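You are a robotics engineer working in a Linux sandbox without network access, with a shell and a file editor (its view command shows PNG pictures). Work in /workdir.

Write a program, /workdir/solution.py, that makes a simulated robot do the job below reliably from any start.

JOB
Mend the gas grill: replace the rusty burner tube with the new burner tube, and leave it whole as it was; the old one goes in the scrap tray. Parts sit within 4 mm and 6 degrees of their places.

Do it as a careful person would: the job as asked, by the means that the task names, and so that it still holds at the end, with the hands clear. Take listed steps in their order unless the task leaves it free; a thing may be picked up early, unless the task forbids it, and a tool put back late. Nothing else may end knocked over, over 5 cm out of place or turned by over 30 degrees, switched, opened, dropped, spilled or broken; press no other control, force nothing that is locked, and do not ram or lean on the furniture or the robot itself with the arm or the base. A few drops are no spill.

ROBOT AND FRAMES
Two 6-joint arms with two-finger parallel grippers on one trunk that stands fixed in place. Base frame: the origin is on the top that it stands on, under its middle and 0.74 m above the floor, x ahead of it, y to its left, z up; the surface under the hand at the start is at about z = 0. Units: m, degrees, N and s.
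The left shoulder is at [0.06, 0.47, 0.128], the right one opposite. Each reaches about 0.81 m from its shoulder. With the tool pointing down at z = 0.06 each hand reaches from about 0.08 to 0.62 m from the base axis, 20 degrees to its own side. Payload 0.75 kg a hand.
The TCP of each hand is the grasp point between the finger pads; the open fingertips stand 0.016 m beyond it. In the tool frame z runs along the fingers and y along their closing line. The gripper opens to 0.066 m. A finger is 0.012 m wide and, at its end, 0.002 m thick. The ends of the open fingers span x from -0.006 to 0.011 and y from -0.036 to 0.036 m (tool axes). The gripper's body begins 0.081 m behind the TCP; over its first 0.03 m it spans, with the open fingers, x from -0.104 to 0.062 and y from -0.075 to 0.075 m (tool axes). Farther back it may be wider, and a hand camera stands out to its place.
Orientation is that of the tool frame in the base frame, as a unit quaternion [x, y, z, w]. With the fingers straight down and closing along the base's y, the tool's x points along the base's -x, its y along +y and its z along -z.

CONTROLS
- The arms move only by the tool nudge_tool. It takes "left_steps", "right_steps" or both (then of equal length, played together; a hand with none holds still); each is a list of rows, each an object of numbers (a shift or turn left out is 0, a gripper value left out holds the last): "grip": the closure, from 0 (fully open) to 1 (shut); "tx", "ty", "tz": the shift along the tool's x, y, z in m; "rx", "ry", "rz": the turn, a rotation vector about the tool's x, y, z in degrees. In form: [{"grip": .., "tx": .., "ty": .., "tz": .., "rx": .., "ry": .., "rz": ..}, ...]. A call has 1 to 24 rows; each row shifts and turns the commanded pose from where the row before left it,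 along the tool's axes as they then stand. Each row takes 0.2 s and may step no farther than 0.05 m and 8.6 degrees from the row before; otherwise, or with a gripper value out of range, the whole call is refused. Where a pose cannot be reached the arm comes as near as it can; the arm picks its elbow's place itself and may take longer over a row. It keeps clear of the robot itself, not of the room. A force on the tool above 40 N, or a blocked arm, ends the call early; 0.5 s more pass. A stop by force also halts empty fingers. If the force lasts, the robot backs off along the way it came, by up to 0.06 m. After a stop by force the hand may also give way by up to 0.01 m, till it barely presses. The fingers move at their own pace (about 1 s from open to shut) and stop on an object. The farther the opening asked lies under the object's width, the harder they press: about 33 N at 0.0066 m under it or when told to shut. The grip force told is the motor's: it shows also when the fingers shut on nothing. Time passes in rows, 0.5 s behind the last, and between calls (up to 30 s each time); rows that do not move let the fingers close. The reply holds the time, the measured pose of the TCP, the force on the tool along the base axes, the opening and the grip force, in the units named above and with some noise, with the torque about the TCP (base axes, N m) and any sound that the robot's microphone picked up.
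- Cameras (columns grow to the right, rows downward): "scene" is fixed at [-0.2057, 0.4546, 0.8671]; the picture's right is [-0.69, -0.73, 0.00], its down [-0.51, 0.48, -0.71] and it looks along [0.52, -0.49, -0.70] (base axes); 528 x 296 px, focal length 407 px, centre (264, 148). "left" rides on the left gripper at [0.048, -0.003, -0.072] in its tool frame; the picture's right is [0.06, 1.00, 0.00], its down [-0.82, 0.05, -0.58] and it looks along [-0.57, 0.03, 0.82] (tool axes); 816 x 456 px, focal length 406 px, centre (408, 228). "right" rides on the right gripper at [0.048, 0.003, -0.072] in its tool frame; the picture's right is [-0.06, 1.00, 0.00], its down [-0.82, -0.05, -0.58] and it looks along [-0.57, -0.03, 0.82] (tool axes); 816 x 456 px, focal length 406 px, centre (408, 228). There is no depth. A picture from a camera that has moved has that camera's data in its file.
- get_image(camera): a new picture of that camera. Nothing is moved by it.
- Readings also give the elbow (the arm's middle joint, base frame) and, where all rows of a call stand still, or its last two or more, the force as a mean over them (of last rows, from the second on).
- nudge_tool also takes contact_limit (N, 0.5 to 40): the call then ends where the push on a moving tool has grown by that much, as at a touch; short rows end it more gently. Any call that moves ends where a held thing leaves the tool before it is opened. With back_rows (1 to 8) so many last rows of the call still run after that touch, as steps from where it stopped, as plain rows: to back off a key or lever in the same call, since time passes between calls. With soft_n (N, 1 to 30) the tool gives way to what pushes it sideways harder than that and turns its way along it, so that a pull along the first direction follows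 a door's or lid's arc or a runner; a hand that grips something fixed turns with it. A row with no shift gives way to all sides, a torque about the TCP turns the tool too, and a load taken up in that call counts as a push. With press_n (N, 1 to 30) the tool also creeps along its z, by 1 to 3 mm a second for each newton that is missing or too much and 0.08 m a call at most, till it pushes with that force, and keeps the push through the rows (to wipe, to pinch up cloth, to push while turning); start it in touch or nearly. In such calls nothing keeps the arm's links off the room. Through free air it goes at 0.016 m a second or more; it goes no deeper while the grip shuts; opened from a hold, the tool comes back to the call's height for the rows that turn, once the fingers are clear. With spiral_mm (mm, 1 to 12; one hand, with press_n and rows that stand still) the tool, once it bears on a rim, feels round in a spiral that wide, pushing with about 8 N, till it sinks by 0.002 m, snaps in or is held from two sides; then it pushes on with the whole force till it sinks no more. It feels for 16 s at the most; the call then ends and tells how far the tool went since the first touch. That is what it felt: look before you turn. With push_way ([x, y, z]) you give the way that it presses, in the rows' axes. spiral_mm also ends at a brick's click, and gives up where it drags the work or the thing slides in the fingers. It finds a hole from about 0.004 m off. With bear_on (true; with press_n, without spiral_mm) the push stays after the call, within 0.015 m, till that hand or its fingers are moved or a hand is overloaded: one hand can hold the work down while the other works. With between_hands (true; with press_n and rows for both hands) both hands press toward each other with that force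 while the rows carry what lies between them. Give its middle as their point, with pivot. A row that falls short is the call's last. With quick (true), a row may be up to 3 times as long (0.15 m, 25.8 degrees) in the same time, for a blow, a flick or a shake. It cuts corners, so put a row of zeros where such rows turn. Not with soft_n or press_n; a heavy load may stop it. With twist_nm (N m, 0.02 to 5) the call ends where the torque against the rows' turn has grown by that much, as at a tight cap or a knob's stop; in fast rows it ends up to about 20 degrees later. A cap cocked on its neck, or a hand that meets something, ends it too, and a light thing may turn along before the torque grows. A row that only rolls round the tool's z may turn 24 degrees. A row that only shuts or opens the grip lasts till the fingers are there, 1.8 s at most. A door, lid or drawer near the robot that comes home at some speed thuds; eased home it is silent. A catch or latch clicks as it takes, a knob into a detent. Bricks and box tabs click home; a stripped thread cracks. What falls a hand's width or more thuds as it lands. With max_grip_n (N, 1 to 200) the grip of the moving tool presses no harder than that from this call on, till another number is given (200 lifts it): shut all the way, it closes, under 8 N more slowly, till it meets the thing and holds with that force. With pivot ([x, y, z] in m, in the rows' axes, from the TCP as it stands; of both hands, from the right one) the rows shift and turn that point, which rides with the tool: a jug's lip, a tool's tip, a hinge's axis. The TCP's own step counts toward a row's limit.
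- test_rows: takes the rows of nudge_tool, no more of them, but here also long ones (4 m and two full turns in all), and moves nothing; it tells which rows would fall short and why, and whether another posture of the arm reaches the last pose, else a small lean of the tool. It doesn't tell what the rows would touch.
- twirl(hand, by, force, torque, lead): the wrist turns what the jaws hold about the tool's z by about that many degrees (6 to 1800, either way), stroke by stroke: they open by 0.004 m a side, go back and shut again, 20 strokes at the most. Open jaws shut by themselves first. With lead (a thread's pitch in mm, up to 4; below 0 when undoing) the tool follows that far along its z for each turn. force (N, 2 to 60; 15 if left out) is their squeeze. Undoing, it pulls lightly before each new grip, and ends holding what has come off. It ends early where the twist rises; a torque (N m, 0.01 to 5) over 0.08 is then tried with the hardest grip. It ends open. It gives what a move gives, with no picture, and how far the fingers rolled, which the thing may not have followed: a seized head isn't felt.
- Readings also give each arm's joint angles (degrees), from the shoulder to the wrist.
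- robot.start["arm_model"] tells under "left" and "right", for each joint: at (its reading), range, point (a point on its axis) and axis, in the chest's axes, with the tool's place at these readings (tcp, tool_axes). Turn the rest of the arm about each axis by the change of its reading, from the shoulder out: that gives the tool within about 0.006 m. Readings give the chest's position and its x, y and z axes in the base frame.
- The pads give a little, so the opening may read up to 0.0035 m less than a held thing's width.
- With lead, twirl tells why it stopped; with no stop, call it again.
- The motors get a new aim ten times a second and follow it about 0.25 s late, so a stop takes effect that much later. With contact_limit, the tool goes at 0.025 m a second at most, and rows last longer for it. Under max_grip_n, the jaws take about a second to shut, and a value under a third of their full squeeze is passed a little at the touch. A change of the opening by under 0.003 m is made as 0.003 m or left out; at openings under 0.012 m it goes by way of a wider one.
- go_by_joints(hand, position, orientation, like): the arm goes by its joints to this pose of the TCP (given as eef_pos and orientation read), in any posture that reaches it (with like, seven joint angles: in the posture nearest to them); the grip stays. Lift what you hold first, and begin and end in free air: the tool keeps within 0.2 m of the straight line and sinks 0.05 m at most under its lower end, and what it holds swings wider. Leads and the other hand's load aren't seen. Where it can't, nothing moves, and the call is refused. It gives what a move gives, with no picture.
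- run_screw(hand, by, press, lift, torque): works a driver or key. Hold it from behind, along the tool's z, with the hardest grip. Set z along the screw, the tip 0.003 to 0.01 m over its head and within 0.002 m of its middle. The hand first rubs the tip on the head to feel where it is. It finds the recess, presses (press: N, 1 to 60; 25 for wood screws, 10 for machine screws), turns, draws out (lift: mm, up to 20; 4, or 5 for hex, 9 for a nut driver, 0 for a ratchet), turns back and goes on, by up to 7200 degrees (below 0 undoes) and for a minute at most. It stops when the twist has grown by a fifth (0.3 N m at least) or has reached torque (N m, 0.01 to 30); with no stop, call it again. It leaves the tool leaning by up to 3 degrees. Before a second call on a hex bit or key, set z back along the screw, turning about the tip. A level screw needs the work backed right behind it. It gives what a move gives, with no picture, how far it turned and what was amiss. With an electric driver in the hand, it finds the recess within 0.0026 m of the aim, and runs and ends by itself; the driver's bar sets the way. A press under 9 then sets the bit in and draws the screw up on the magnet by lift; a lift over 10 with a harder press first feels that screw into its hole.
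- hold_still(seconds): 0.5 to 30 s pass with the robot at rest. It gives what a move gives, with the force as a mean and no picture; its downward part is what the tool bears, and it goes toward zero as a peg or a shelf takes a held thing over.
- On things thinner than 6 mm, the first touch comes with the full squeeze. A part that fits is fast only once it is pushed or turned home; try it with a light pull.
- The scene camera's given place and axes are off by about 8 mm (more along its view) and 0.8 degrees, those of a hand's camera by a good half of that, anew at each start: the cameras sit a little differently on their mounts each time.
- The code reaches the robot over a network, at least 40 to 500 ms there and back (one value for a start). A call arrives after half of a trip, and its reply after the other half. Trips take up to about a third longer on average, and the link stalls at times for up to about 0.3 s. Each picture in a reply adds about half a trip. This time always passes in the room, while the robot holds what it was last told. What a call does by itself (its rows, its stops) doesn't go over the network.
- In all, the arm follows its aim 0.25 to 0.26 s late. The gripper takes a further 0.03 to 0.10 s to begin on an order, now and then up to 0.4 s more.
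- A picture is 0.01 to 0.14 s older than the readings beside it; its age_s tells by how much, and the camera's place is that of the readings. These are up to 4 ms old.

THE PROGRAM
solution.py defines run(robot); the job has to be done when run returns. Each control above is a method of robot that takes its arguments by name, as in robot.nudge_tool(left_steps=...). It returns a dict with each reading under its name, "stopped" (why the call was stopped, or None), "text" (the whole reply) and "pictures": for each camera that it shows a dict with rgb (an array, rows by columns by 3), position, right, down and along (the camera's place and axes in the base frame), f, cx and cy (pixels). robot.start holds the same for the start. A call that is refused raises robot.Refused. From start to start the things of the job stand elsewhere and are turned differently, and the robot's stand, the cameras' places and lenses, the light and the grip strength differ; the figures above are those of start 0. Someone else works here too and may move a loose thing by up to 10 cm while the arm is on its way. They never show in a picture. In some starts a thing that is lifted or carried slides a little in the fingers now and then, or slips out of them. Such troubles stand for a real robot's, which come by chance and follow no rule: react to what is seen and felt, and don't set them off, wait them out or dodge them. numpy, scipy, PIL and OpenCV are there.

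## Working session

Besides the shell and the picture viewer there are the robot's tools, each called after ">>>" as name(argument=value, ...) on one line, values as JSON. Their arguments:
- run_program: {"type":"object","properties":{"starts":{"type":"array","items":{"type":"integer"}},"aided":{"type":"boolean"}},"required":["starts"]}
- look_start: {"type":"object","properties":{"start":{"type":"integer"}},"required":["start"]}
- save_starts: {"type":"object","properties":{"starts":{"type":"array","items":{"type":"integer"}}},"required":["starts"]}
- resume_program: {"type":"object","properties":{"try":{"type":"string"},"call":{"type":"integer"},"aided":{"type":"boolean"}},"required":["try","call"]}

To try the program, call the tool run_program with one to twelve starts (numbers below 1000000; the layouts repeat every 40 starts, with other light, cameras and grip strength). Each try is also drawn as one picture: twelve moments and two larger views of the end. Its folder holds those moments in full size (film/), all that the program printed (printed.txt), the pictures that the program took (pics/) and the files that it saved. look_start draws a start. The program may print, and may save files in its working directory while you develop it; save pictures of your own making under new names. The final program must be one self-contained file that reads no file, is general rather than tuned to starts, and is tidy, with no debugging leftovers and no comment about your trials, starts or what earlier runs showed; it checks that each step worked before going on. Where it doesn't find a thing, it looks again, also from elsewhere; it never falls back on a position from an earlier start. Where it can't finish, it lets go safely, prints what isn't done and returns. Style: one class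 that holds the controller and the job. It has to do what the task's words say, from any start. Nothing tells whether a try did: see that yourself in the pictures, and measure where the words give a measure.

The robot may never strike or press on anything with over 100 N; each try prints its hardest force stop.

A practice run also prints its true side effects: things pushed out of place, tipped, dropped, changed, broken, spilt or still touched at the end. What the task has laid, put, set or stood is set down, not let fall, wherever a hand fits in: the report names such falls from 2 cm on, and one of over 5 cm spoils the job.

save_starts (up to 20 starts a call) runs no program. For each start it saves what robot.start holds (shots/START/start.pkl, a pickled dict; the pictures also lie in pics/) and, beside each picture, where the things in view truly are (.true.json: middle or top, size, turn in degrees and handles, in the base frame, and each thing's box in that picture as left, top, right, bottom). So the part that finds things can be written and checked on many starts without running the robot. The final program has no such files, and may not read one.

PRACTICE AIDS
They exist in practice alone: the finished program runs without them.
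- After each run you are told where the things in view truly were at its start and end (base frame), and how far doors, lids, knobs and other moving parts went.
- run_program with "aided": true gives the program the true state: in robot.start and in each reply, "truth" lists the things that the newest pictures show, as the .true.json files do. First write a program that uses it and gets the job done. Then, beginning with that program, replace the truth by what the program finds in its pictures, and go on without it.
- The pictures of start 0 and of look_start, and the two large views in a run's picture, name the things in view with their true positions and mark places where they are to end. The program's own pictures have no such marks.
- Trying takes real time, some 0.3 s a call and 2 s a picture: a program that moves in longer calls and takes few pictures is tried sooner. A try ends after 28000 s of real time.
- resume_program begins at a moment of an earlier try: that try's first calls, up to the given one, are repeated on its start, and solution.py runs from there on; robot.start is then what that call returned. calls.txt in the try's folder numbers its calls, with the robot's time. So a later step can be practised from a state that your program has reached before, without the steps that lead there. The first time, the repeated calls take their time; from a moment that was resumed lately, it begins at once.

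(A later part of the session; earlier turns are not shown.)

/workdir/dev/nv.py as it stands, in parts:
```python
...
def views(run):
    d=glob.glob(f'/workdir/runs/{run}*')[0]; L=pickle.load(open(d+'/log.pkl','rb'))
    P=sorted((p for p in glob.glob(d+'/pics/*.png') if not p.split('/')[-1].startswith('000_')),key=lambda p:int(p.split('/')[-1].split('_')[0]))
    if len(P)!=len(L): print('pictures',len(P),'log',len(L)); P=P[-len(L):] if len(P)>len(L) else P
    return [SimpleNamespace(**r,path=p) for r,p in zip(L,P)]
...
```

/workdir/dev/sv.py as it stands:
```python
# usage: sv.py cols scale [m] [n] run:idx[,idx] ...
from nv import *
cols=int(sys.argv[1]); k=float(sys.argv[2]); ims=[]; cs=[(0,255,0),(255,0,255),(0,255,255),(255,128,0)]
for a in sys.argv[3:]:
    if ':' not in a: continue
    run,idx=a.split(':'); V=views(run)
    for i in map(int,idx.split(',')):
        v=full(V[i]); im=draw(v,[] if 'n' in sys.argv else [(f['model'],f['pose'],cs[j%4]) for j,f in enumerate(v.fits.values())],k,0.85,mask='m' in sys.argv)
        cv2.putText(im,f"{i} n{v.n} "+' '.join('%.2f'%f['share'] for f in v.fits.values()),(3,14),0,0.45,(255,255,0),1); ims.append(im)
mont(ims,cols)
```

View /workdir/dev/a.png

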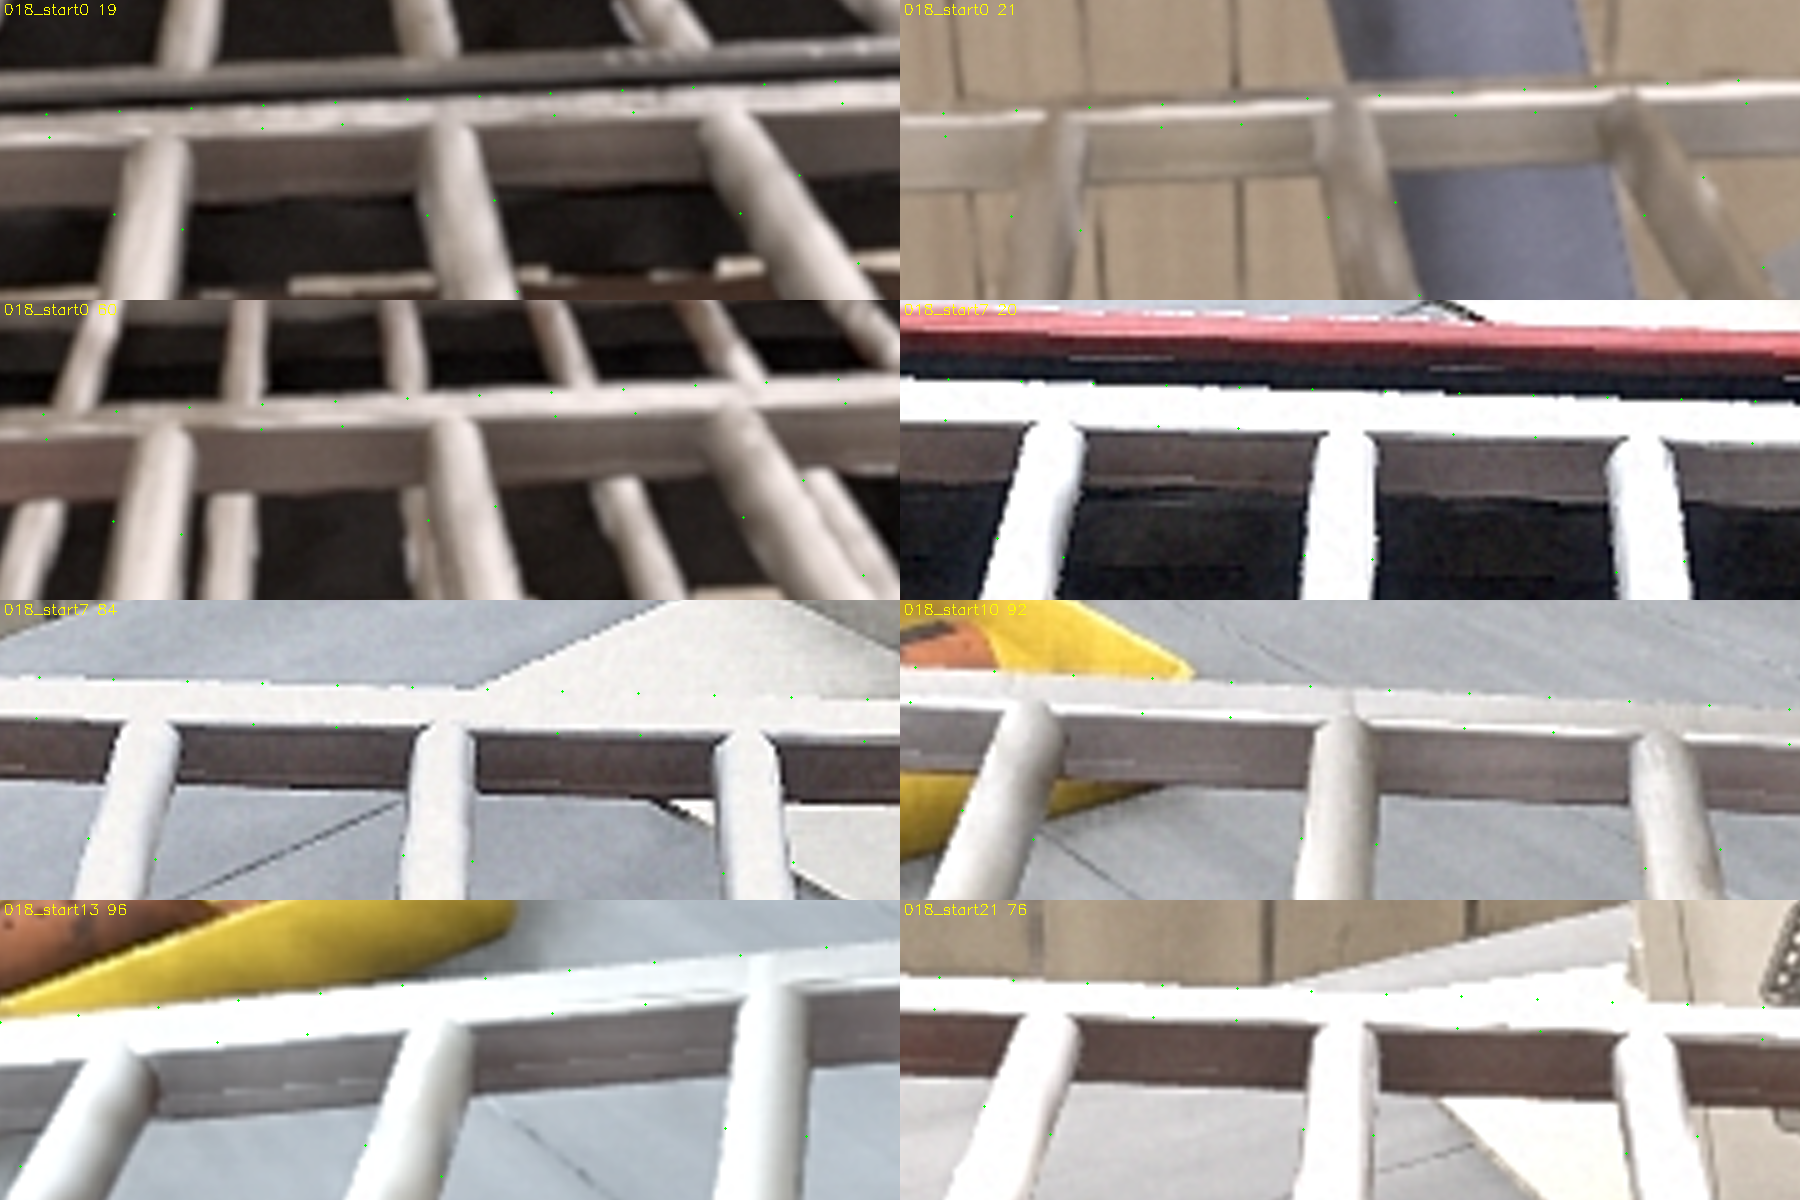

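```bash
cd /workdir; for s in 7 10 32; do echo == $s; grep -v '^\.\.\.' runs/018_start$s/printed.txt | awk '/PLAN grate seat/{f=1} f' | cut -c1-210 | head -$([ $s = 7 ] && echo 7 || echo 34); done
```

```text
== 7
[370 v78] PLAN grate seat -> seat left 2.8 (-0 p8 r0 y0) (0.459 0.196 0.108 yaw -42 tilt 0.1)
[374 v79] recognise grate True 0.82/126 (0.422 0.574 0.001 yaw 90 tilt 0.8) [ 0.1  0.1  0.1  0.1 -0.4  0.1] TRUE err [-6.  -1.8  1.1] yaw 0 tilt 0
[379 v80]   settle 2 [-0.1  1.2  2.9] 0.44
[380 v80]   settle 1 [ 0.   0.9 -0.8] 0.38
[382 v81]  in hand 0.85/76 op 0.0464 slide [ 1.1 -0.4  2.4  0.1 -0.6 -0. ] at (0.420 0.573 0.001 yaw 90 tilt 0.3) F [ 0.2 -0.3 -0.3] TRUE err [-7.  -1.7  1.2] yaw 0 tilt 0
[385 v81]   settle 1 [ 0.1 -0.   0.5] 0.28
[386 v82]  in hand 0.87/78 op 0.0464 slide [-0.1  0.  -0.1 -0.  -0.2 -0. ] at (0.419 0.572 0.147 yaw 90 tilt 0.5) F [-0.1  0.5 -5.6] TRUE err [-7.1 -2.3  0.7] yaw 0 tilt 0
== 10
[300 v68] PLAN grate seat -> seat left 2.3 (-0 p0 r0 y0) (0.348 0.121 0.107 yaw -129 tilt 0.7)
[304 v69] recognise grate True 0.86/137 (0.423 0.576 0.000 yaw 15 tilt 0.4) [ 0.1 -0.   0.1  0.1  0.3 -0. ] TRUE err [-3.4  5.1  0.3] yaw 0 tilt 0
[309 v70]   settle 2 [-0.   0.6  1.4] 0.29
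[311 v70]   settle 2 [ 0.5 -0.4 -0.1] 0.25
[313 v71]  in hand 0.85/70 op 0.0485 slide [ 0.1 -0.4 -0.5 -0.  -0.1 -0.3] at (0.423 0.576 0.000 yaw 15 tilt 0.3) F [-0.5 -0.9  0.7] TRUE err [-3.1  4.   0. ] yaw -0 tilt 0
[316 v71]   settle 1 [-0.7  1.8  0.9] 0.42
[317 v72]  in hand 0.87/72 op 0.0485 slide [-0.3 -0.  -0.1  0.1 -0.6  0.2] at (0.422 0.578 0.147 yaw 15 tilt 0.5) F [ 1.9  1.2 -4.9] TRUE err [-4.3  4.   0.7] yaw -0 tilt 0
[321 v73]  in hand 0.86/71 op 0.0485 slide [-0.6 -0.   0.   0.1 -0.1 -0.1] at [-2.9 -0.7 30.7 -0.9  1.9  0.1] F [-1.8  3.3 -5.1] TRUE err [3.9 4.2 0.3] yaw -0 tilt 2
[321 v73]  grill_stays True 0.86/71 0.38/8 [-0.4  0.1 -0.6 -0.1  0.1  0.1]
[324 v73]   settle 3 [ 0.3 -0.9  0.7] 0.35
[326 v74]  in hand 0.85/70 op 0.0485 slide [-0.4 -0.   0.  -0.3 -0.2 -0.1] at [ 2.7 -0.8 32.1  0.1 -0.3  0. ] F [-0.3 -0.6 -2.5] TRUE err [ 3.4  4.3 -0.3] yaw -0 tilt 0
[329 v74]   settle 3 [ 0.4 -0.6  0.2] 0.20
[330 v74]   touch miss [1.  0.6 7.5] F [-0.3  2.2 12.2]
[331 v75]  in hand 0.79/64 op 0.0485 slide [ 1.7 -0.1  0.7 -0.4 -2.4  0.1] at [ 3.3 -0.   5.1  0.3 -2.5  0. ] F [-0.3  2.2 12.2] TRUE err [ 2.6  3.5 -0.2] yaw 1 tilt 3
[333 v75]   touch miss [0.7 0.9 1.2] F [ 2.2 -1.8 -4.5]
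[334 v76]  in hand 0.69/53 op 0.0462 slide [ 0.3  0.4  2.3  1.  -1.1 -0.2] at [ 1.7 -0.2 -0.5  1.2 -0.9 -0.3] F [ 2.2 -1.8 -4.5] TRUE err [ 3.1  2.6 -1.9] yaw 1 tilt 0
[337 v77]  in hand 0.82/61 op 0.0462 slide [-0.9 -0.4  0.9 -1.6  0.8  0.1] at [ 0.8 -1.  28.3 -0.5 -0.3 -0.1] F [ 1.4 -1.7 -5.5] TRUE err [ 3.4  3.9 -0.1] yaw -0 tilt 0
[339 v77]   settle 2 [-0.2  0.1  2. ] 0.38
[340 v77]   touch miss [ 1.3 -0.6  6.6] F [-0.8  1.5  9.7]
[341 v78]  in hand 0.71/52 op 0.0462 slide [-0.3 -0.3  0.7 -0.5 -0.9  0.3] at [ 1.7  2.7  4.2 -0.1 -0.9  0.2] F [-0.8  1.5  9.7] TRUE err [ 4.6  3.7 -1.2] yaw 1 tilt 3
[343 v78]   touch miss [1.6 0.4 5.8] F [ 1.5 -2.5  2.3]
[344 v79]  in hand 0.63/38 op 0.0458 slide [-1.4 -0.3  2.1 -0.7 -0.7  0.2] at [-0.2 -0.   4.1  0.3 -0.8  0.7] F [ 1.5 -2.5  2.3] TRUE err [ 4.6  5.9 -1.3] yaw 1 tilt 3
[347 v80]  in hand 0.76/43 op 0.0458 slide [-1.7 -0.1  0.4 -0.2 -0.7 -0.2] at [-0.8  0.8 32.  -0.  -1.6  0.4] F [ 1.  -1.5 -5.9] TRUE err [ 6.   6.2 -0.4] yaw 0 tilt 3
[350 v80]   settle 3 [0.1 0.1 1.7] 0.03
[351 v80]   touch miss [ 1.9 -1.   7.3] F [0.6 0.7 8.9]
[352 v81]  in hand 0.52/38 0.54/20 op 0.0439 slide [ 0.  0.  0.  0.  0. -0.] at [ 2.3 -0.1  4.2  1.  -0.3  0.5] F [0.6 0.7 8.9] TRUE err [ 7.8  6.1 -6.2] yaw 0 tilt 16
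[354 v81]   touch miss [-0.8 -1.8  3.5] F [ 1.8 -3.4 -1.9]
[355 v82]  in hand 0.53/38 0.55/19 op 0.0439 slide [ 0.  0.  0.  0.  0. -0.] at [ 4.4 -0.2 -0.3  0.6 -0.3  0.1] F [ 1.8 -3.4 -1.9] TRUE err [ 7.4  6.4 -7.6] yaw -0 tilt 17
[358 v83]  in hand 0.50/39 0.58/21 op 0.0437 slide [ 0.  0.  0.  0.  0. -0.] at [ 5.8 -0.5 28.4  0.4 -0.3  0.2] F [ 0.2 -0.6 -5.4] TRUE err [ 7.6  5.7 -5.9] yaw 1 tilt 12
[358 v83] fit_in False
[360 v83] PLAN grate table -> table left 2.8 (-0 p0 r0 y0) (0.420 0.575 0.000 yaw 15 tilt 0.0)
[363 v84]  in hand 0.50/25 0.49/11 op 0.0437 slide [ 0.  0.  0.  0.  0. -0.] at (0.419 0.571 0.137 yaw 15 tilt 2.6) F [ 1.3  0.2 -2.8] TRUE err [-8.3  4.7 -6. ] yaw 1 tilt 14
[366 v85]  in hand 0.53/25 0.56/15 op 0.0430 slide [ 0.  0.  0.  0.  0. -0.] at (0.419 0.575 0.013 yaw 15 tilt 0.6) F [-0.4 -0.3  0.6] TRUE err [-8.6  6.1 -6.7] yaw 2 tilt 13
[368 v85]   touch miss [ 2.  -1.3  4.1] F [-0.8 -1.1  9.6]
== 32
[290 v68] PLAN grate seat -> seat left 2.4 (-0 p8 r0 y0) (0.339 0.162 0.107 yaw -116 tilt 1.1)
[294 v69] recognise grate True 0.85/129 (0.448 0.578 -0.002 yaw 91 tilt 0.6) [-0.6 -0.2 -0.7  0.3 -1.9  0.2] TRUE err [ 6.   0.6 -1.6] yaw 0 tilt 0
[300 v70]   settle 3 [-0.9  0.8 -0.8] 0.23
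[301 v70]   settle 1 [0.6 0.3 1.2] 0.08
[303 v71]  in hand 0.84/70 op 0.0486 slide [ 0.6 -1.2  0.6 -0.2 -0.1 -0.3] at (0.449 0.576 -0.002 yaw 91 tilt 0.3) F [ 0.  -0.2 10.3] TRUE err [ 6.8 -2.1 -2.2] yaw -0 tilt 0
[307 v71]   settle 1 [0.  1.2 0.4] 0.48
[308 v72]  in hand 0.87/72 op 0.0486 slide [ 0.4 -0.1 -0.2 -0.1 -0.1  0.3] at (0.448 0.576 0.146 yaw 91 tilt 0.6) F [ 2.1  0.1 -5.7] TRUE err [ 7.3  0.6 -1.8] yaw -1 tilt 0
[313 v73]  in hand 0.86/71 op 0.0486 slide [-0.6 -0.   0.3 -0.1 -0.1 -0.1] at [-4.4  2.3 32.9 -0.1  2.   0.5] F [-2.4  1.7 -3.6] TRUE err [8.8 3.1 0.7] yaw -0 tilt 1
[313 v73]  grill_stays True 0.86/71 0.66/13 [-0.2 -0.2 -0.6 -0.1  0.1  0. ]
[315 v73]   settle 2 [ 0.4 -0.4 -1.7] 0.44
[317 v74]  in hand 0.84/71 op 0.0486 slide [-0.2 -0.  -0.1 -0.  -0.1 -0. ] at [ 0.   2.4 32.  -0.2 -0.2 -0.3] F [ 0.4 -0.1 -2.1] TRUE err [9.1 3.3 0.9] yaw -0 tilt 1
[321 v74]   settle 4 [ 0.3 -0.2 -1. ] 0.38
[322 v74]   touch miss [ 0.9 -0.8  6.8] F [-1.1  1.5  6.5]
[323 v75]  in hand 0.85/72 op 0.0486 slide [-0.1  0.5  1.3  1.8  0.7  0.1] at [0.8 4.8 5.1 2.5 0.3 0.3] F [-1.1  1.5  6.5] TRUE err [8.2 3.3 0. ] yaw -1 tilt 2
[325 v75]   touch miss [-0.6 -1.4  4.6] F [ 2.6 -2.4 -3. ]
[326 v76]  in hand 0.70/53 op 0.0461 slide [-0.8  0.8  1.4  2.1 -1.9  0.4] at [ 1.   3.7  1.8  2.7 -2.3  0.5] F [ 2.6 -2.4 -3. ] TRUE err [ 9.2  3.9 -3.3] yaw -0 tilt 2
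[329 v77]  in hand 0.68/52 op 0.0461 slide [-0.6  0.  -0.3 -0.  -0.5 -0.1] at [ 0.3  3.3 29.7  2.3 -2.5  0.5] F [ 1.1 -0.2 -4.7] TRUE err [ 8.5  4.2 -3.4] yaw -0 tilt 2
[333 v77]   settle 4 [ 0.5 -0.3  0.6] 0.05
[334 v77]   touch miss [1.5 0.5 3.6] F [0.6 1.7 8.1]
[335 v78]  in hand 0.68/52 op 0.0457 slide [ 0.7  0.8  2.7  2.7 -1.2  0.2] at [-0.3  6.6  3.4  2.7 -1.4  0.3] F [0.6 1.7 8.1] TRUE err [ 9.4  3.7 -1.8] yaw -1 tilt 2
[337 v78]   touch miss [ 0.1 -0.5  5. ] F [ 3.3 -2.9  3.1]
[338 v79]  in hand 0.65/48 op 0.0450 slide [ 1.3  0.3  2.7  0.8 -1.   0.7] at [ 1.8  3.3  3.2  1.3 -1.2  1.1] F [ 3.3 -2.9  3.1] TRUE err [ 7.6  3.2 -1.9] yaw 0 tilt 2
[341 v80]  in hand 0.85/63 op 0.0449 slide [-0.4  0.8  1.5  1.2  1.5 -0.8] at [ 2.6  4.9 32.2  2.3  0.3  0.5] F [ 1.1 -0.6 -5.7] TRUE err [8.8 3.1 0.1] yaw -0 tilt 2
[348 v80]   settle 7 [-0.2 -0.1  0.9] 0.32
[349 v80]   touch miss [ 1.  -0.3  6.9] F [-0.4  0.7  8.9]
[350 v81]  in hand 0.84/64 op 0.0445 slide [-0.6  0.8  1.3  2.2  0.8 -0.2] at [-0.6  2.6  5.1  2.7  0.4 -0.3] F [-0.4  0.7  8.9] TRUE err [ 8.8  3.5 -0.1] yaw -0 tilt 2
[352 v81]   touch miss [ 0.1 -0.6  4.9] F [ 2.5 -1.8 -2.6]
[353 v82]  in hand 0.68/47 op 0.0432 slide [ 0.3  0.8  2.8  1.  -0.5  0.4] at [ 1.2  3.8  3.6  1.2 -0.8  0.7] F [ 2.5 -1.8 -2.6] TRUE err [ 7.3  2.4 -1.6] yaw -0 tilt 2
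[356 v83]  in hand 0.75/53 op 0.0432 slide [-0.1  0.4  0.8  1.3  1.  -0. ] at [ 1.1  5.6 34.8  2.3  0.1  0.9] F [ 0.9  0.4 -6. ] TRUE err [ 8.1  2.2 -0.4] yaw 0 tilt 2
[361 v83]   settle 5 [-0.4 -0.1 -0.1] 0.14
[362 v83]   touch miss [1.2 0.8 5.2] F [ 1.   1.6 13. ]
[363 v84]  in hand 0.65/44 op 0.0422 slide [-0.1  0.7  1.   0.6 -0.9  0. ] at [ 0.6  3.9  2.8  0.5 -1.2  0.6] F [ 1.   1.6 13. ] TRUE err [ 7.8  2.9 -2.4] yaw 1 tilt 2
[365 v84]   touch miss [ 0.1 -1.1  6.6] F [ 2.7 -2.3  1.1]
[366 v85]  in hand 0.72/47 op 0.0421 slide [-0.1  0.5  1.3  0.7 -0.4 -0. ] at [ 1.   4.   3.5  1.4 -0.7  0.8] F [ 2.7 -2.3  1.1] TRUE err [ 7.5  2.5 -1.6] yaw -0 tilt 2
```

```bash
cd /workdir; for s in 2; do echo == $s; grep -v '^\.\.\.' runs/018_start$s/printed.txt | awk '/PLAN rusty/{f=1} f' | cut -c1-240 | head -75; done
```

```text
== 2
[122 v30] PLAN rusty tube tray -> table left 6.3 (+90 p15 r7 y-0) (0.165 -0.070 0.000 yaw 105 tilt 0.0)
[122 v30] lies_at rusty tube tray False
[122 v30] PLAN rusty tube tray -> table left 6.3 (+90 p15 r7 y-0) (0.165 -0.070 0.000 yaw 105 tilt 0.0)
[126 v31] recognise rusty tube True 0.82/127 (0.386 0.099 0.046 yaw -86 tilt 0.5) [-0.4 -0.5  0.3 -0.4 -0.2  0.1] TRUE err [ 2.5 -1.   1.3] yaw -1 tilt 0
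[131 v32]   settle 2 [-0.8 -0.7  0.9] 0.28
[137 v32]   settle 6 [ 0.9 -1.8  3.4] 1.60
[139 v33]  in hand 0.78/128 op 0.0213 slide [ 1.3  0.6 -0.4  0.   0.2  0. ] at [ 0.3  0.9 -0.6 -0.1  0.1  0.3] F [ 3.2 -3.4 13. ] TRUE err [ 2.8 -0.6  0.4] yaw -0 tilt 0
[143 v33]   settle 2 [ 0.7  1.2 -0.2] 0.26
[144 v34]  in hand 0.79/131 op 0.0209 slide [-0.1 -0.3  0.1  0.3  0.2  1.6] at [ -1.   -3.2 100.6   0.4  -0.    1.6] F [ 3.9 -4.7  0.5] TRUE err [ 2.6 -1.1  0. ] yaw 0 tilt 1
[148 v35]  in hand 0.86/143 op 0.0209 slide [-0.2  0.5 -0.4  0.3  0.3  0.2] at (0.173 -0.068 0.147 yaw 105 tilt 7.9) F [-1.6  4.5 -2.7] TRUE err [ 2.   2.4 -1.1] yaw -1 tilt 7
[151 v36]  in hand 0.88/146 op 0.0209 slide [ 0.1 -0.2  0.2 -0.  -0.3  0.1] at (0.167 -0.069 0.015 yaw 105 tilt 0.5) F [-0.1 -0.2  0.8] TRUE err [ 3.7  1.9 -0.7] yaw 0 tilt 1
[153 v36]   touch miss [ 0.2 -1.1  2.7] F [-0.6  0.8  6.2]
[154 v36]   touch miss [-0.  -0.1  0.1] F [-0.2  1.1  2. ]
[158 v37] recognise rusty tube True 0.81/99 (0.165 -0.070 -0.000 yaw 105 tilt 0.5) [ 1.  -0.6 -0.2 -0.6  0.4  0. ] TRUE err [ 2.3  2.1 -0.4] yaw 0 tilt 0
[158 v37] lies_at rusty tube tray False
[158 v37] PLAN rusty tube tray -> tray right 1.2 (+90 p15 r7 y-0) (0.343 -0.285 0.006 yaw -90 tilt 1.0)
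[165 v38] recognise rusty tube True 0.93/151 (0.162 -0.070 0.001 yaw 105 tilt 0.7) [ 0.8  3.1  1.   0.4 -1.  -0.3] TRUE err [-0.8  1.8  0.6] yaw -0 tilt 0
[170 v39]   touch miss [-0.5 -0.1 -0.4] F [-1.4 -3.  -1. ]
[173 v39] lies_at rusty tube tray False
[173 v39] PLAN rusty tube tray -> tray right 1.7 (+90 p7 r-7 y8) (0.343 -0.285 0.006 yaw -90 tilt 1.0)
[175 v40] recognise rusty tube False 0.25/69   
[179 v41] recognise rusty tube True 0.76/201 (0.232 -0.037 0.000 yaw 106 tilt 0.7) [ 14.  -76.   -0.7  -0.3   0.    1.1] TRUE err [-1.8  0.7  0. ] yaw -0 tilt 0
[179 v41] lies_at rusty tube tray False
[179 v41] PLAN rusty tube tray -> tray right 2.5 (-90 p15 r15 y1) (0.343 -0.285 0.006 yaw 90 tilt 1.0)
[182 v42] recognise rusty tube True 0.93/121 (0.234 -0.039 0.000 yaw 106 tilt 0.3) [-2.6 -1.5  0.3  0.5  0.6 -0.3] TRUE err [ 0.5 -1.3  0.3] yaw -0 tilt 0
[187 v43]   settle 2 [ 0.8 -0.2 -0.5] 0.20
[190 v43]   settle 3 [-0.7  0.2 -0.1] 0.19
[192 v44]  in hand 0.89/167 op 0.0205 slide [ 0.4 -0.3 -0.1 -0.2 -0.   2.2] at (0.236 -0.039 0.000 yaw 107 tilt 0.6) F [-0.2  1.1  2.9] TRUE err [ 2.2 -2.3  0.3] yaw -1 tilt 0
[200 v44]   settle 6 [ 3.2 -1.8  0.3] 0.67
[201 v45]  in hand 0.60/55 0.48/26 op 0.0217 slide [0. 0. 0. 0. 0. 0.] at (0.243 -0.040 0.147 yaw 107 tilt 0.4) F [ 2.6 -4.5 -3. ] TRUE err [ 2.4 -2.4  2.5] yaw -7 tilt 27
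[204 v46]  in hand 0.65/52 0.54/30 op 0.0205 slide [-7.9 -8.1 -0.6 23.5 45.7 18.2] at (0.360 -0.276 0.150 yaw 126 tilt 49.2) F [-2.5 -0.2 -2.6] TRUE err [10.4 -1.5 -1.6] yaw 23 tilt 26
[204 v46]  tray_stays True 0.65/52 0.54/30 0.74/15 1.00
[208 v47]  in hand 0.70/56 op 0.0205 slide [ 0.4  0.7 -0.   0.8  0.4  1.3] at (0.353 -0.277 0.033 yaw 91 tilt 0.9) F [-15.9  -9.6  29.4] TRUE err [ 10.2 -10.4   0.7] yaw -2 tilt 45
   ! 210 nudge_tool stopped in row 2 (right hand): the force on the tool passed its limit at 40 N (the readings are from after the stop); the commanded pose is now the measured one ['stopped in row 2 (right hand): the force on the tool pass
[210 v47]   touch miss [10.5  7.5 30.2] F [0.5 1.1 3. ]
[211 v47] PLAN rusty tube table -> table right 0.9 (-90 p15 r15 y1) (0.090 -0.190 0.000 yaw 165 tilt 0.0)
[213 v48]  in hand 0.61/50 op 0.0205 slide [-0.  -0.1 -0.  -0.1  0.2 -0.1] at (0.089 -0.186 0.144 yaw 165 tilt 1.0) F [-1.3 -1.  -2.8] TRUE err [ 7.1 10.1  2.5] yaw -1 tilt 43
   ! 215 nudge_tool stopped in row 19 (right hand): the force on the tool passed its limit at 57 N (the readings are from after the stop); the commanded pose is now the measured one ['stopped in row 19 (right hand): the force on the tool pa
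[216 v49]  in hand 0.66/59 op 0.0205 slide [ 1.7  0.5 -0.4 -1.1 -0.5  0.1] at (0.093 -0.188 0.036 yaw 164 tilt 2.8) F [-0.7 -0.2  5.8] TRUE err [6.  9.1 0.6] yaw -3 tilt 46
   ! 218 nudge_tool stopped in row 5 (right hand): the force on the tool passed its limit at 54 N (the readings are from after the stop); the commanded pose is now the measured one ['stopped in row 5 (right hand): the force on the tool pass
[218 v49]   touch miss [ 2.4  0.8 37.3] F [ 0.  -0.1  2.4]
[219 v49] PLAN rusty tube table -> table right 1.6 (-90 p15 r15 y1) (0.330 -0.415 0.000 yaw 90 tilt 0.0)
[221 v50]  in hand 0.61/55 op 0.0205 slide [-1.2  0.6  0.2  0.  -0.1 -0.8] at (0.332 -0.415 0.143 yaw 89 tilt 1.6) F [ 1.9 -1.5 -2.4] TRUE err [ 7.1 -7.7  3.3] yaw -0 tilt 45
   ! 223 nudge_tool None ["right hand out of reach, approached as far as the arm can: row 17 (row 17: the arm would meet the robot's body; short by 0.006 m and 0.0 degrees)"]
[224 v51]  in hand 0.67/60 op 0.0205 slide [ 0.2  0.1  0.   0.1 -0.4  0. ] at (0.333 -0.416 0.037 yaw 90 tilt 0.5) F [ 1.  -0.5  0.8] TRUE err [ 6.4 -9.   1.7] yaw -2 tilt 44
   ! 226 nudge_tool None ["right hand out of reach, approached as far as the arm can: row 1 (row 1: the arm would meet the robot's body; short by 0.003 m and 1.0 degrees)"]
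[226 v51]   touch miss [ 3.3 -0.5 39.4] F [-0.3  0.   0.1]
[227 v51] PLAN rusty tube table -> table right 4.0 (-90 p15 r15 y1) (0.345 -0.490 0.000 yaw -105 tilt 0.0)
   ! 229 nudge_tool None ['right hand out of reach, approached as far as the arm can: row 4 (row 4: joint 5 at its end (1 is at the shoulder); short by 0.005 m and 6.0 degrees)']
[230 v52]  in hand 0.62/54 op 0.0205 slide [-0.7 -1.1  0.4  0.1  0.1 -0.1] at (0.319 -0.443 0.146 yaw -166 tilt 0.6) F [-4.   0.9 -0.8] TRUE err [-3.1  9.1  2.9] yaw -2 tilt 44
   ! 232 nudge_tool None ['right hand out of reach, approached as far as the arm can: row 1 (row 1: joint 5 at its end (1 is at the shoulder); short by 0.006 m and 7.0 degrees)']
[233 v53]  in hand 0.63/55 op 0.0205 slide [ 0.3 -7.4 -0.1 -0.  -0.1  0.1] at (0.316 -0.436 0.145 yaw -165 tilt 0.6) F [-1.9  0.1 -0.4] TRUE err [-5.7 15.9  2.4] yaw -1 tilt 44
   ! 237 nudge_tool stopped in row 15 (right hand): the force on the tool passed its limit at 43 N (the readings are from after the stop); the commanded pose is now the measured one ['stopped in row 15 (right hand): the force on the tool pa
[237 v53]   touch miss [-0.1 -4.8 31.2] F [ 1.1 -1.2  6.2]
   ! 238 nudge_tool None ['right hand out of reach, approached as far as the arm can: row 11 (row 11: joint 5 at its end (1 is at the shoulder); short by 0.007 m and 0.0 degrees)']
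[238 v53] PLAN rusty tube table -> table right 4.1 (-90 p15 r15 y1) (0.150 -0.190 0.000 yaw 180 tilt 0.0)
Traceback (most recent call last):
  File "solution.py", line 1415, in run
    try: x.mend(); print('DONE')
         ~~~~~~^^
  File "solution.py", line 1333, in mend
    self.bring(self.old, TRAY if self.plan(self.old, TRAY).cost < 7 else TABLE)
    ~~~~~~~~~~^^^^^^^^^^^^^^^^^^^^^^^^^^^^^^^^^^^^^^^^^^^^^^^^^^^^^^^^^^^^^^^^^
  File "solution.py", line 1317, in bring
    self.put(part, way)
    ~~~~~~~~^^^^^^^^^^^
  File "solution.py", line 1291, in put
    raise RuntimeError(f"the {part.name} cannot be set down")
RuntimeError: the rusty tube cannot be set down



calls 238 views 54 t 482.5 real 507 cpu 37
```

```bash
cd /workdir; for s in 9 29; do echo == $s; grep -v '^\.\.\.' runs/018_start$s/printed.txt | grep -v settle | cut -c1-200 | tail -32 | head -24; done
```

```text
== 9
[56 v16] recognise new tube False 0.27/74   
[56 v16] recognise new tube False 0.48/99   
[56 v16] recognise new tube False 0.39/88   
[56 v16] recognise new tube False 0.25/58   
[60 v17] recognise new tube False 0.26/72   
[63 v18] recognise new tube False 0.34/71   
[66 v19] recognise new tube False 0.28/64   
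[69 v20] recognise new tube False 0.29/67   
[73 v21] recognise new tube False 0.33/95   
[76 v22] recognise new tube False 0.22/62   
[79 v23] recognise new tube False 0.25/72   
[82 v24] recognise new tube False 0.23/40   
Traceback (most recent call last):
  File "solution.py", line 1415, in run
    try: x.mend(); print('DONE')
         ~~~~~~^^
  File "solution.py", line 1330, in mend
    self.survey(self.calibrate())
    ~~~~~~~~~~~^^^^^^^^^^^^^^^^^^
  File "solution.py", line 1388, in survey
    super().survey(v); STATE.update(bare=s.bare,grill=s.grill,tray=s.tray.pose,new=s.new.pose,arm=s.arm)
    ~~~~~~~~~~~~~~^^^
  File "solution.py", line 1039, in survey
    self.search(thing)
== 29
[123 v31] recognise rusty tube True 0.91/169 (0.347 -0.127 0.046 yaw -110 tilt 0.5) [ 0.5 -0.4  0.1 -0.5  0.1 -0.1] TRUE err [ 1.3 -1.1  1.1] yaw -0 tilt 0
[135 v33]  in hand 0.86/143 op 0.0207 slide [-1.2 -0.1 -0.2  0.7 -0.1 -0. ] at [-0.2  0.2 -0.7  0.1  0.  -0. ] F [0.1 0.1 1.3] TRUE err [ 1.  -0.7  0.3] yaw -0 tilt 0
   ! 137 nudge_tool stopped in row 13 (right hand): the held thing left the tool; the commanded pose is now the measured one ['stopped in row 13 (right hand): the held thing left the tool; the command
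[138 v33]   touch miss [-0.5  0.5  0.5] F [-0.5 -1.7 -1.1]
[143 v34] recognise rusty tube False 0.45/93   
[146 v35] recognise rusty tube False 0.42/80   
[150 v36] recognise rusty tube False 0.39/107   
[153 v37] recognise rusty tube False 0.49/101   
[156 v38] recognise rusty tube False 0.39/107   
[159 v39] recognise rusty tube False 0.83/237   
[162 v40] recognise rusty tube False 0.83/237   
[166 v41] recognise rusty tube False 0.41/86   
[169 v42] recognise rusty tube False 0.36/7   
[172 v43] recognise rusty tube False 0.00/0   
[175 v44] recognise rusty tube False 0.00/0   
Traceback (most recent call last):
  File "solution.py", line 1415, in run
    try: x.mend(); print('DONE')
         ~~~~~~^^
  File "solution.py", line 1333, in mend
    self.bring(self.old, TRAY if self.plan(self.old, TRAY).cost < 7 else TABLE)
    ~~~~~~~~~~^^^^^^^^^^^^^^^^^^^^^^^^^^^^^^^^^^^^^^^^^^^^^^^^^^^^^^^^^^^^^^^^^
  File "solution.py", line 1309, in bring
    self.search(part)
```

```bash
cd /workdir/dev; python sv.py 3 0.8 n 018_start2:44,45,46 018_start29:33,34,35 018_start9:12,13,17; python - <<'E'
from nv import *
V=views('018_start29')
for i in (33,34,35):
    print(i,[ {k:t[k] for k in t if k in('name','centre','yaw','tilt','size')} for t in V[i].truth if 'rusty' in t['name']])
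E
tail -5 ../runs/018_start29/calls.txt | cut -c1-200; sed -n '135,139p' ../runs/018_start29/calls.txt | cut -c1-300
```

```text
33 [{'name': 'rusty burner tube', 'centre': [0.347, -0.126, 0.058], 'size': [0.028, 0.218, 0.026], 'yaw': -110.0, 'tilt': 0}]
34 [{'name': 'rusty burner tube', 'centre': [0.346, -0.126, 0.058], 'size': [0.028, 0.218, 0.026], 'yaw': -110.0, 'tilt': 0}]
35 [{'name': 'rusty burner tube', 'centre': [0.346, -0.126, 0.058], 'size': [0.028, 0.218, 0.026], 'yaw': -110.0, 'tilt': 0}]
171 372.6 s nudge_tool
172 372.9 s get_image
173 375.6 s hold_still
174 377.8 s nudge_tool
175 378.1 s get_image
135 287.3 s get_image
136 288.9 s hold_still
137 292.2 s nudge_tool
138 293.6 s nudge_tool
139 295.2 s nudge_toolTraceback (most recent call last):
  File "/workdir/dev/sv.py", line 8, in <module>
    v=full(V[i]); im=draw(v,[] if 'n' in sys.argv else [(f['model'],f['pose'],cs[j%4]) for j,f in enumerate(v.fits.values())],k,0.85,mask='m' in sys.argv)
           ~^^^
IndexError: list index out of range
```

```bash
cd /workdir/dev; ls -la ../runs/018_start{2,29,9}/log.pkl; python - <<'E'
from nv import *
for r in ('018_start2','018_start29','018_start9'):
    print(r,glob.glob(f'/workdir/runs/{r}*'))
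E
sed -i "s#d=glob.glob(f'/workdir/runs/{run}\*')\[0\]; L=#d=f'/workdir/runs/{run}'; L=#" nv.py;  python sv.py 3 0.8 n 018_start2:44,45,46 018_start29:33,34,35 018_start9:12,13,17
```

```text
-rw-r--r-- 1 agent agent 1188541 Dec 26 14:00 ../runs/018_start2/log.pkl
-rw-r--r-- 1 agent agent 1038294 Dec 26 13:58 ../runs/018_start29/log.pkl
-rw-r--r-- 1 agent agent  741667 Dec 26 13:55 ../runs/018_start9/log.pkl
018_start2 ['/workdir/runs/018_start29', '/workdir/runs/018_start2', '/workdir/runs/018_start21']
018_start29 ['/workdir/runs/018_start29']
018_start9 ['/workdir/runs/018_start9']
```

View /workdir/dev/a.png

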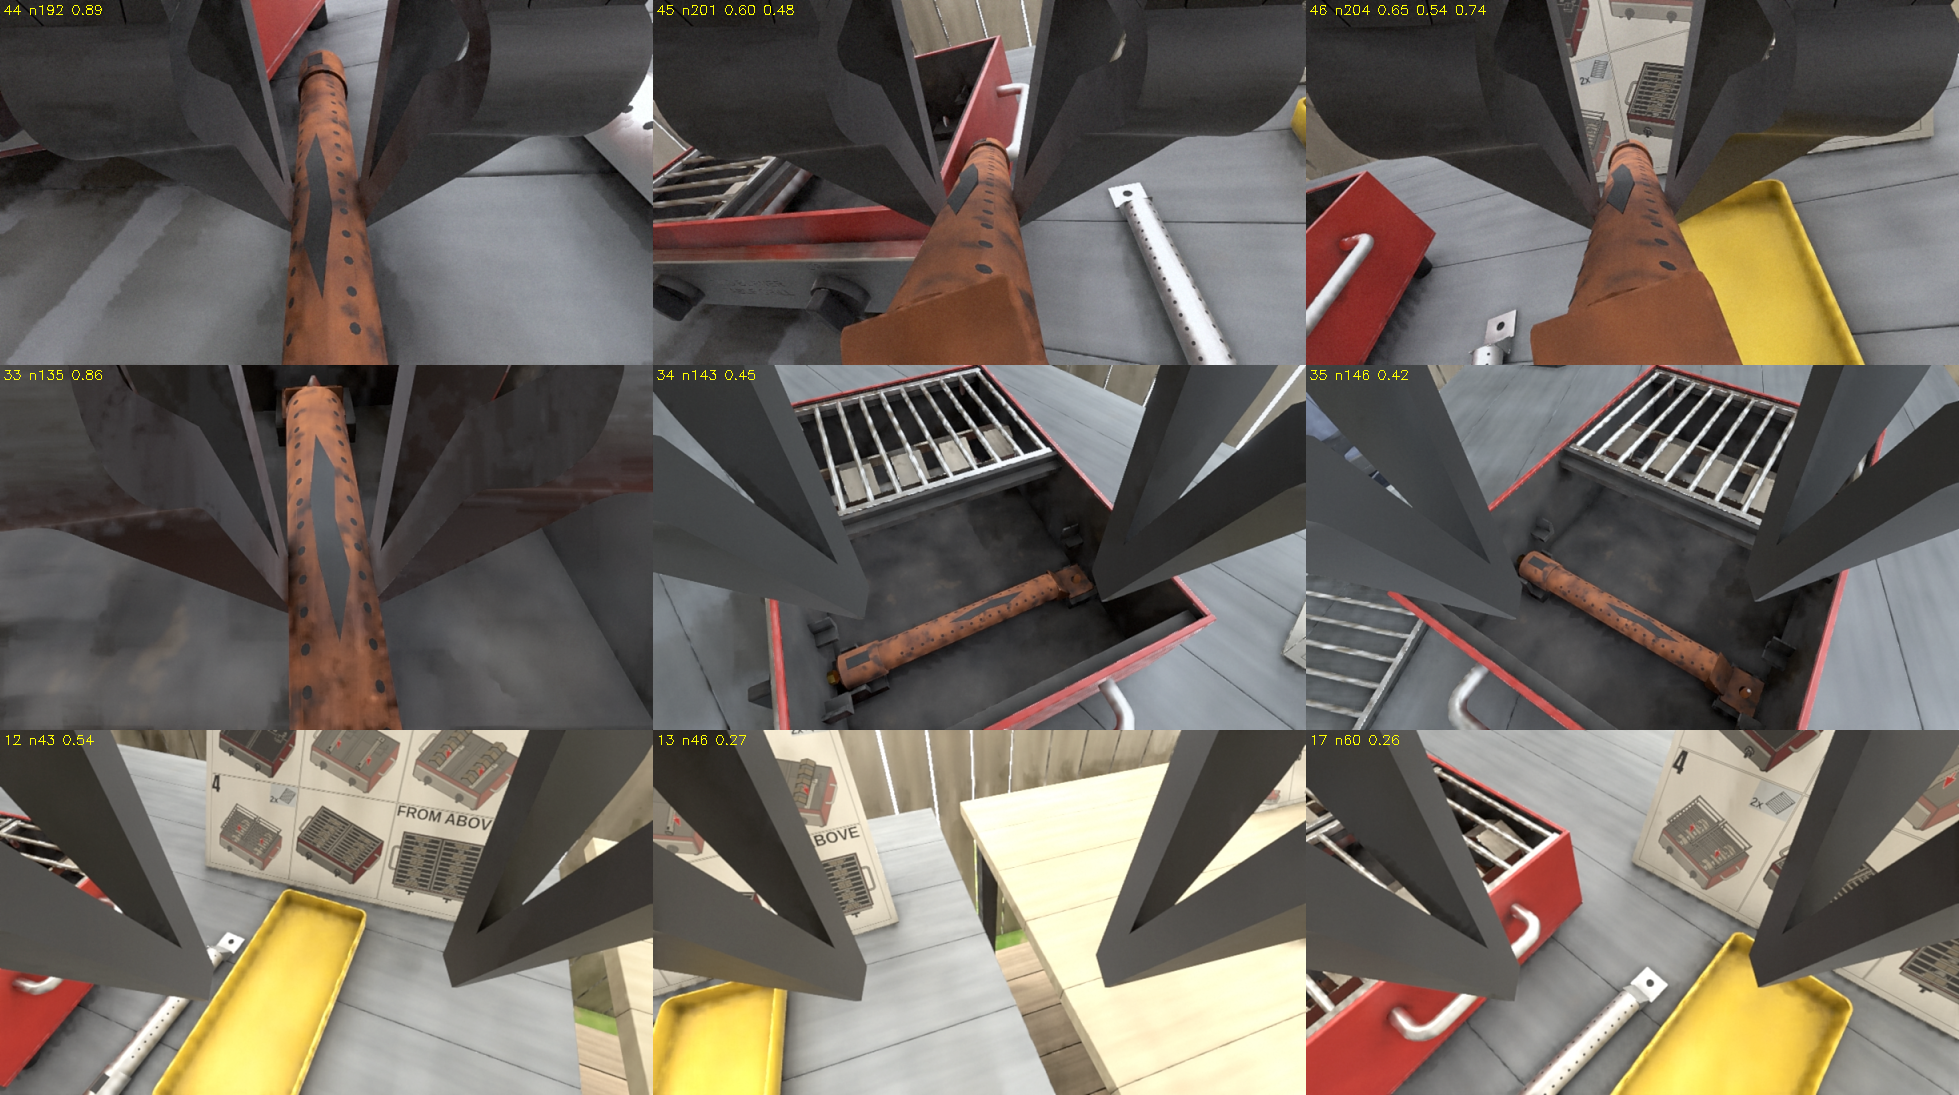

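```bash
cd /workdir; for s in 18; do echo == $s; grep -v '^\.\.\.' runs/018_start$s/printed.txt | cut -c1-220 | grep -v 'in hand' | head -70; done
```

```text
== 18
[37 v10] calibrated [0.8 1.6 1.1 0.8 0.8 0.7 0.6 0.8] (0.297 0.180 0.000 yaw -73 tilt 0.0)
[57 v16] recognise scrap tray False 0.56/50   
[57 v16] recognise scrap tray True 0.94/50 (0.345 -0.384 0.005 yaw 90 tilt 0.7)  TRUE err [-4.7  0.8  4.8] yaw -0 tilt 0
[57 v16] recognise new tube True 0.56/50 0.82/172 (0.161 -0.192 0.001 yaw 170 tilt 1.1)  TRUE err [-0.6  2.2  0.9] yaw -1 tilt 0
[57 v16] lies_at grate table False
[57 v16] PLAN grate table -> table left 3.7 (-0 p8 r0 y0) (0.435 0.575 0.000 yaw 90 tilt 0.0)
[61 v17] recognise grate True 0.89/117 (0.321 0.099 0.108 yaw -73 tilt 0.5) [-0.  -0.7  0.9  0.  -0.5 -0. ] TRUE err [-0.2  0.3  0.9] yaw -1 tilt 0
[67 v18]   settle 3 [ 0.4  0.6 -0.8] 0.27
[69 v18]   settle 2 [-0.2 -0.3 -0.4] 0.18
[76 v19]   settle 3 [-0.3  0.6 -1.6] 0.17
[86 v22]   touch miss [-0.5 -0.8  0.3] F [ 1.   1.4 -0.5]
[87 v22]   touch miss [-0.8 -0.1 -0.1] F [-1.5 -0.3 -3.9]
[92 v23] recognise grate True 0.82/132 (0.432 0.576 -0.002 yaw 90 tilt 1.3) [ 2.   2.9  0.3  0.3  1.  -0.5] TRUE err [ 0.7  1.3 -2.4] yaw -0 tilt 0
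[92 v23] lies_at grate table True
[92 v23] lies_at heat shield table False
[92 v23] PLAN heat shield table -> table left 7.8 (+90 p21 r0 y-14) (0.255 -0.160 0.000 yaw 165 tilt 0.0)
[96 v24] recognise heat shield True 0.94/126 (0.320 0.099 0.077 yaw -73 tilt 0.2) [-0.2 -1.7  1.9 -0.2 -0.  -0.2] TRUE err [-1.1  0.1  1.9] yaw -1 tilt 0
[101 v25]   settle 2 [-0.2  0.2  1.3] 0.30
[102 v25]   settle 1 [-0.4 -0.2  0.5] 0.29
[107 v26]   settle 1 [-0.2  1.7 -1.2] 0.37
[117 v29]   touch miss [-0.7 -2.4  5.4] F [-0.4  0.3  7.6]
[118 v29]   touch miss [ 0.1 -0.3  0.1] F [-1.5  4.1  1.1]
[122 v30] recognise heat shield False 0.96/35   
[128 v31] recognise heat shield True 0.88/184 (0.259 -0.163 0.002 yaw 165 tilt 1.5) [-4.9 -1.4 -0.2 -0.2  1.3  0.1] TRUE err [0.  1.6 2.3] yaw -1 tilt 0
[128 v31] lies_at heat shield table True
[128 v31] PLAN rusty tube tray -> tray right 3.4 (+90 p15 r7 y-0) (0.345 -0.384 0.009 yaw -90 tilt 0.7)
[128 v31] lies_at rusty tube tray False
[128 v31] PLAN rusty tube tray -> tray right 3.4 (+90 p15 r7 y-0) (0.345 -0.384 0.009 yaw -90 tilt 0.7)
[132 v32] recognise rusty tube True 0.79/94 (0.323 0.100 0.047 yaw -73 tilt 0.8) [ 0.  -2.1  0.8 -0.6  0.4  0.1] TRUE err [-1.5 -0.   1.8] yaw -1 tilt 0
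[139 v33]   settle 4 [-0.3 -0.3 -3.9] 0.34
[145 v33]   settle 6 [-0.1  1.2  5.9] 1.20
[146 v33]   touch miss [ 0.5 -0.2  0. ] F [-2.6 -4.2  1.2]
[149 v33] lies_at rusty tube tray False
[149 v33] PLAN rusty tube tray -> tray right 5.4 (+90 p15 r7 y-0) (0.345 -0.384 0.009 yaw -90 tilt 0.7)
[151 v34] recognise rusty tube True 0.85/107 (0.323 0.100 0.047 yaw -73 tilt 0.7) [-0.3 -1.1  1.7 -0.2 -0.5  0.1] TRUE err [-1.8 -0.2  2.1] yaw -1 tilt 0
[156 v35]   settle 2 [ 0.1 -0.7 -2. ] 0.27
[162 v35]   settle 6 [0.6 0.1 4.6] 0.47
[163 v35]   touch miss [-0.5  0.4  0.5] F [ 1.1  0.2 -0.8]
[166 v35] lies_at rusty tube tray False
[166 v35] PLAN rusty tube tray -> tray right 7.4 (+90 p15 r7 y-0) (0.345 -0.384 0.009 yaw -90 tilt 0.7)
[168 v36] recognise rusty tube True 0.87/110 (0.323 0.100 0.047 yaw -72 tilt 0.6) [-0.4 -1.1  1.1 -0.1 -0.2  0.1] TRUE err [-1.7 -0.2  2. ] yaw -0 tilt 0
[174 v37]   settle 3 [ 0.5 -0.7  0.5] 0.27
[180 v37]   settle 6 [0.  0.9 5. ] 0.51
[181 v37]   touch miss [ 0.2 -0.7 -1. ] F [ 0.   1.7 10.4]
[184 v37] lies_at rusty tube tray False
[184 v37] PLAN rusty tube tray -> tray right 9.4 (+90 p15 r7 y-0) (0.345 -0.384 0.009 yaw -90 tilt 0.7)
[186 v38] recognise rusty tube True 0.83/107 (0.323 0.100 0.047 yaw -73 tilt 0.8) [-0.4 -1.4  1.4 -0.3 -0.2  0.1] TRUE err [-2.  -0.1  2.3] yaw -1 tilt 0
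[191 v39]   settle 2 [-0.3 -0.6  2.3] 0.06
[197 v39]   settle 6 [0.9 0.6 5. ] 0.75
[198 v39]   touch miss [-0.4  0.2  0.3] F [1.8 5.3 1. ]
[201 v39] lies_at rusty tube tray False
[201 v39] PLAN rusty tube tray -> tray right 11.4 (+90 p15 r7 y-0) (0.345 -0.384 0.009 yaw -90 tilt 0.7)
[203 v40] recognise rusty tube True 0.87/112 (0.323 0.100 0.047 yaw -73 tilt 0.8) [-0.5 -1.   1.1 -0.2  0.1  0. ] TRUE err [-1.8  0.   2. ] yaw -1 tilt 0
[208 v41]   settle 2 [-0.2  0.9  2.4] 0.19
[214 v41]   settle 6 [1.4 0.4 4.8] 0.72
[215 v41]   touch miss [-0.   0.1  0.2] F [-0.5  0.3 13.7]
[218 v41] lies_at rusty tube tray False
[218 v41] PLAN rusty tube tray -> tray right 13.4 (+90 p15 r7 y-0) (0.345 -0.384 0.009 yaw -90 tilt 0.7)
[220 v42] recognise rusty tube True 0.85/107 (0.323 0.100 0.047 yaw -73 tilt 0.8) [-0.6 -0.9  1.3 -0.3 -0.2 -0. ] TRUE err [-1.6  0.1  2.1] yaw -1 tilt 0
[226 v43]   settle 3 [ 1.1 -0.5 -0.5] 0.33
[232 v43]   settle 6 [0.5 0.1 4.3] 0.43
[233 v43]   touch miss [ 0.3 -0.2 -0.2] F [-1.   2.2  7.1]
[236 v43] lies_at rusty tube tray False
[236 v43] PLAN rusty tube tray -> tray right 15.4 (+90 p15 r7 y-0) (0.345 -0.384 0.009 yaw -90 tilt 0.7)
[238 v44] recognise rusty tube True 0.85/110 (0.323 0.100 0.047 yaw -72 tilt 0.7) [-0.3 -1.   1.1 -0.1 -0.2  0.2] TRUE err [-1.7 -0.2  2. ] yaw -0 tilt 0
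[244 v45]   settle 3 [ 1.3 -0.6  0.4] 0.28
[250 v45]   settle 6 [-1.   0.4  4.2] 0.53
[251 v45]   touch miss [-0.  -0.1  0. ] F [-1.8 -2.8  2.4]
[254 v45] lies_at rusty tube tray False
[254 v45] PLAN rusty tube tray -> tray right 17.4 (+90 p15 r7 y-0) (0.345 -0.384 0.009 yaw -90 tilt 0.7)
```

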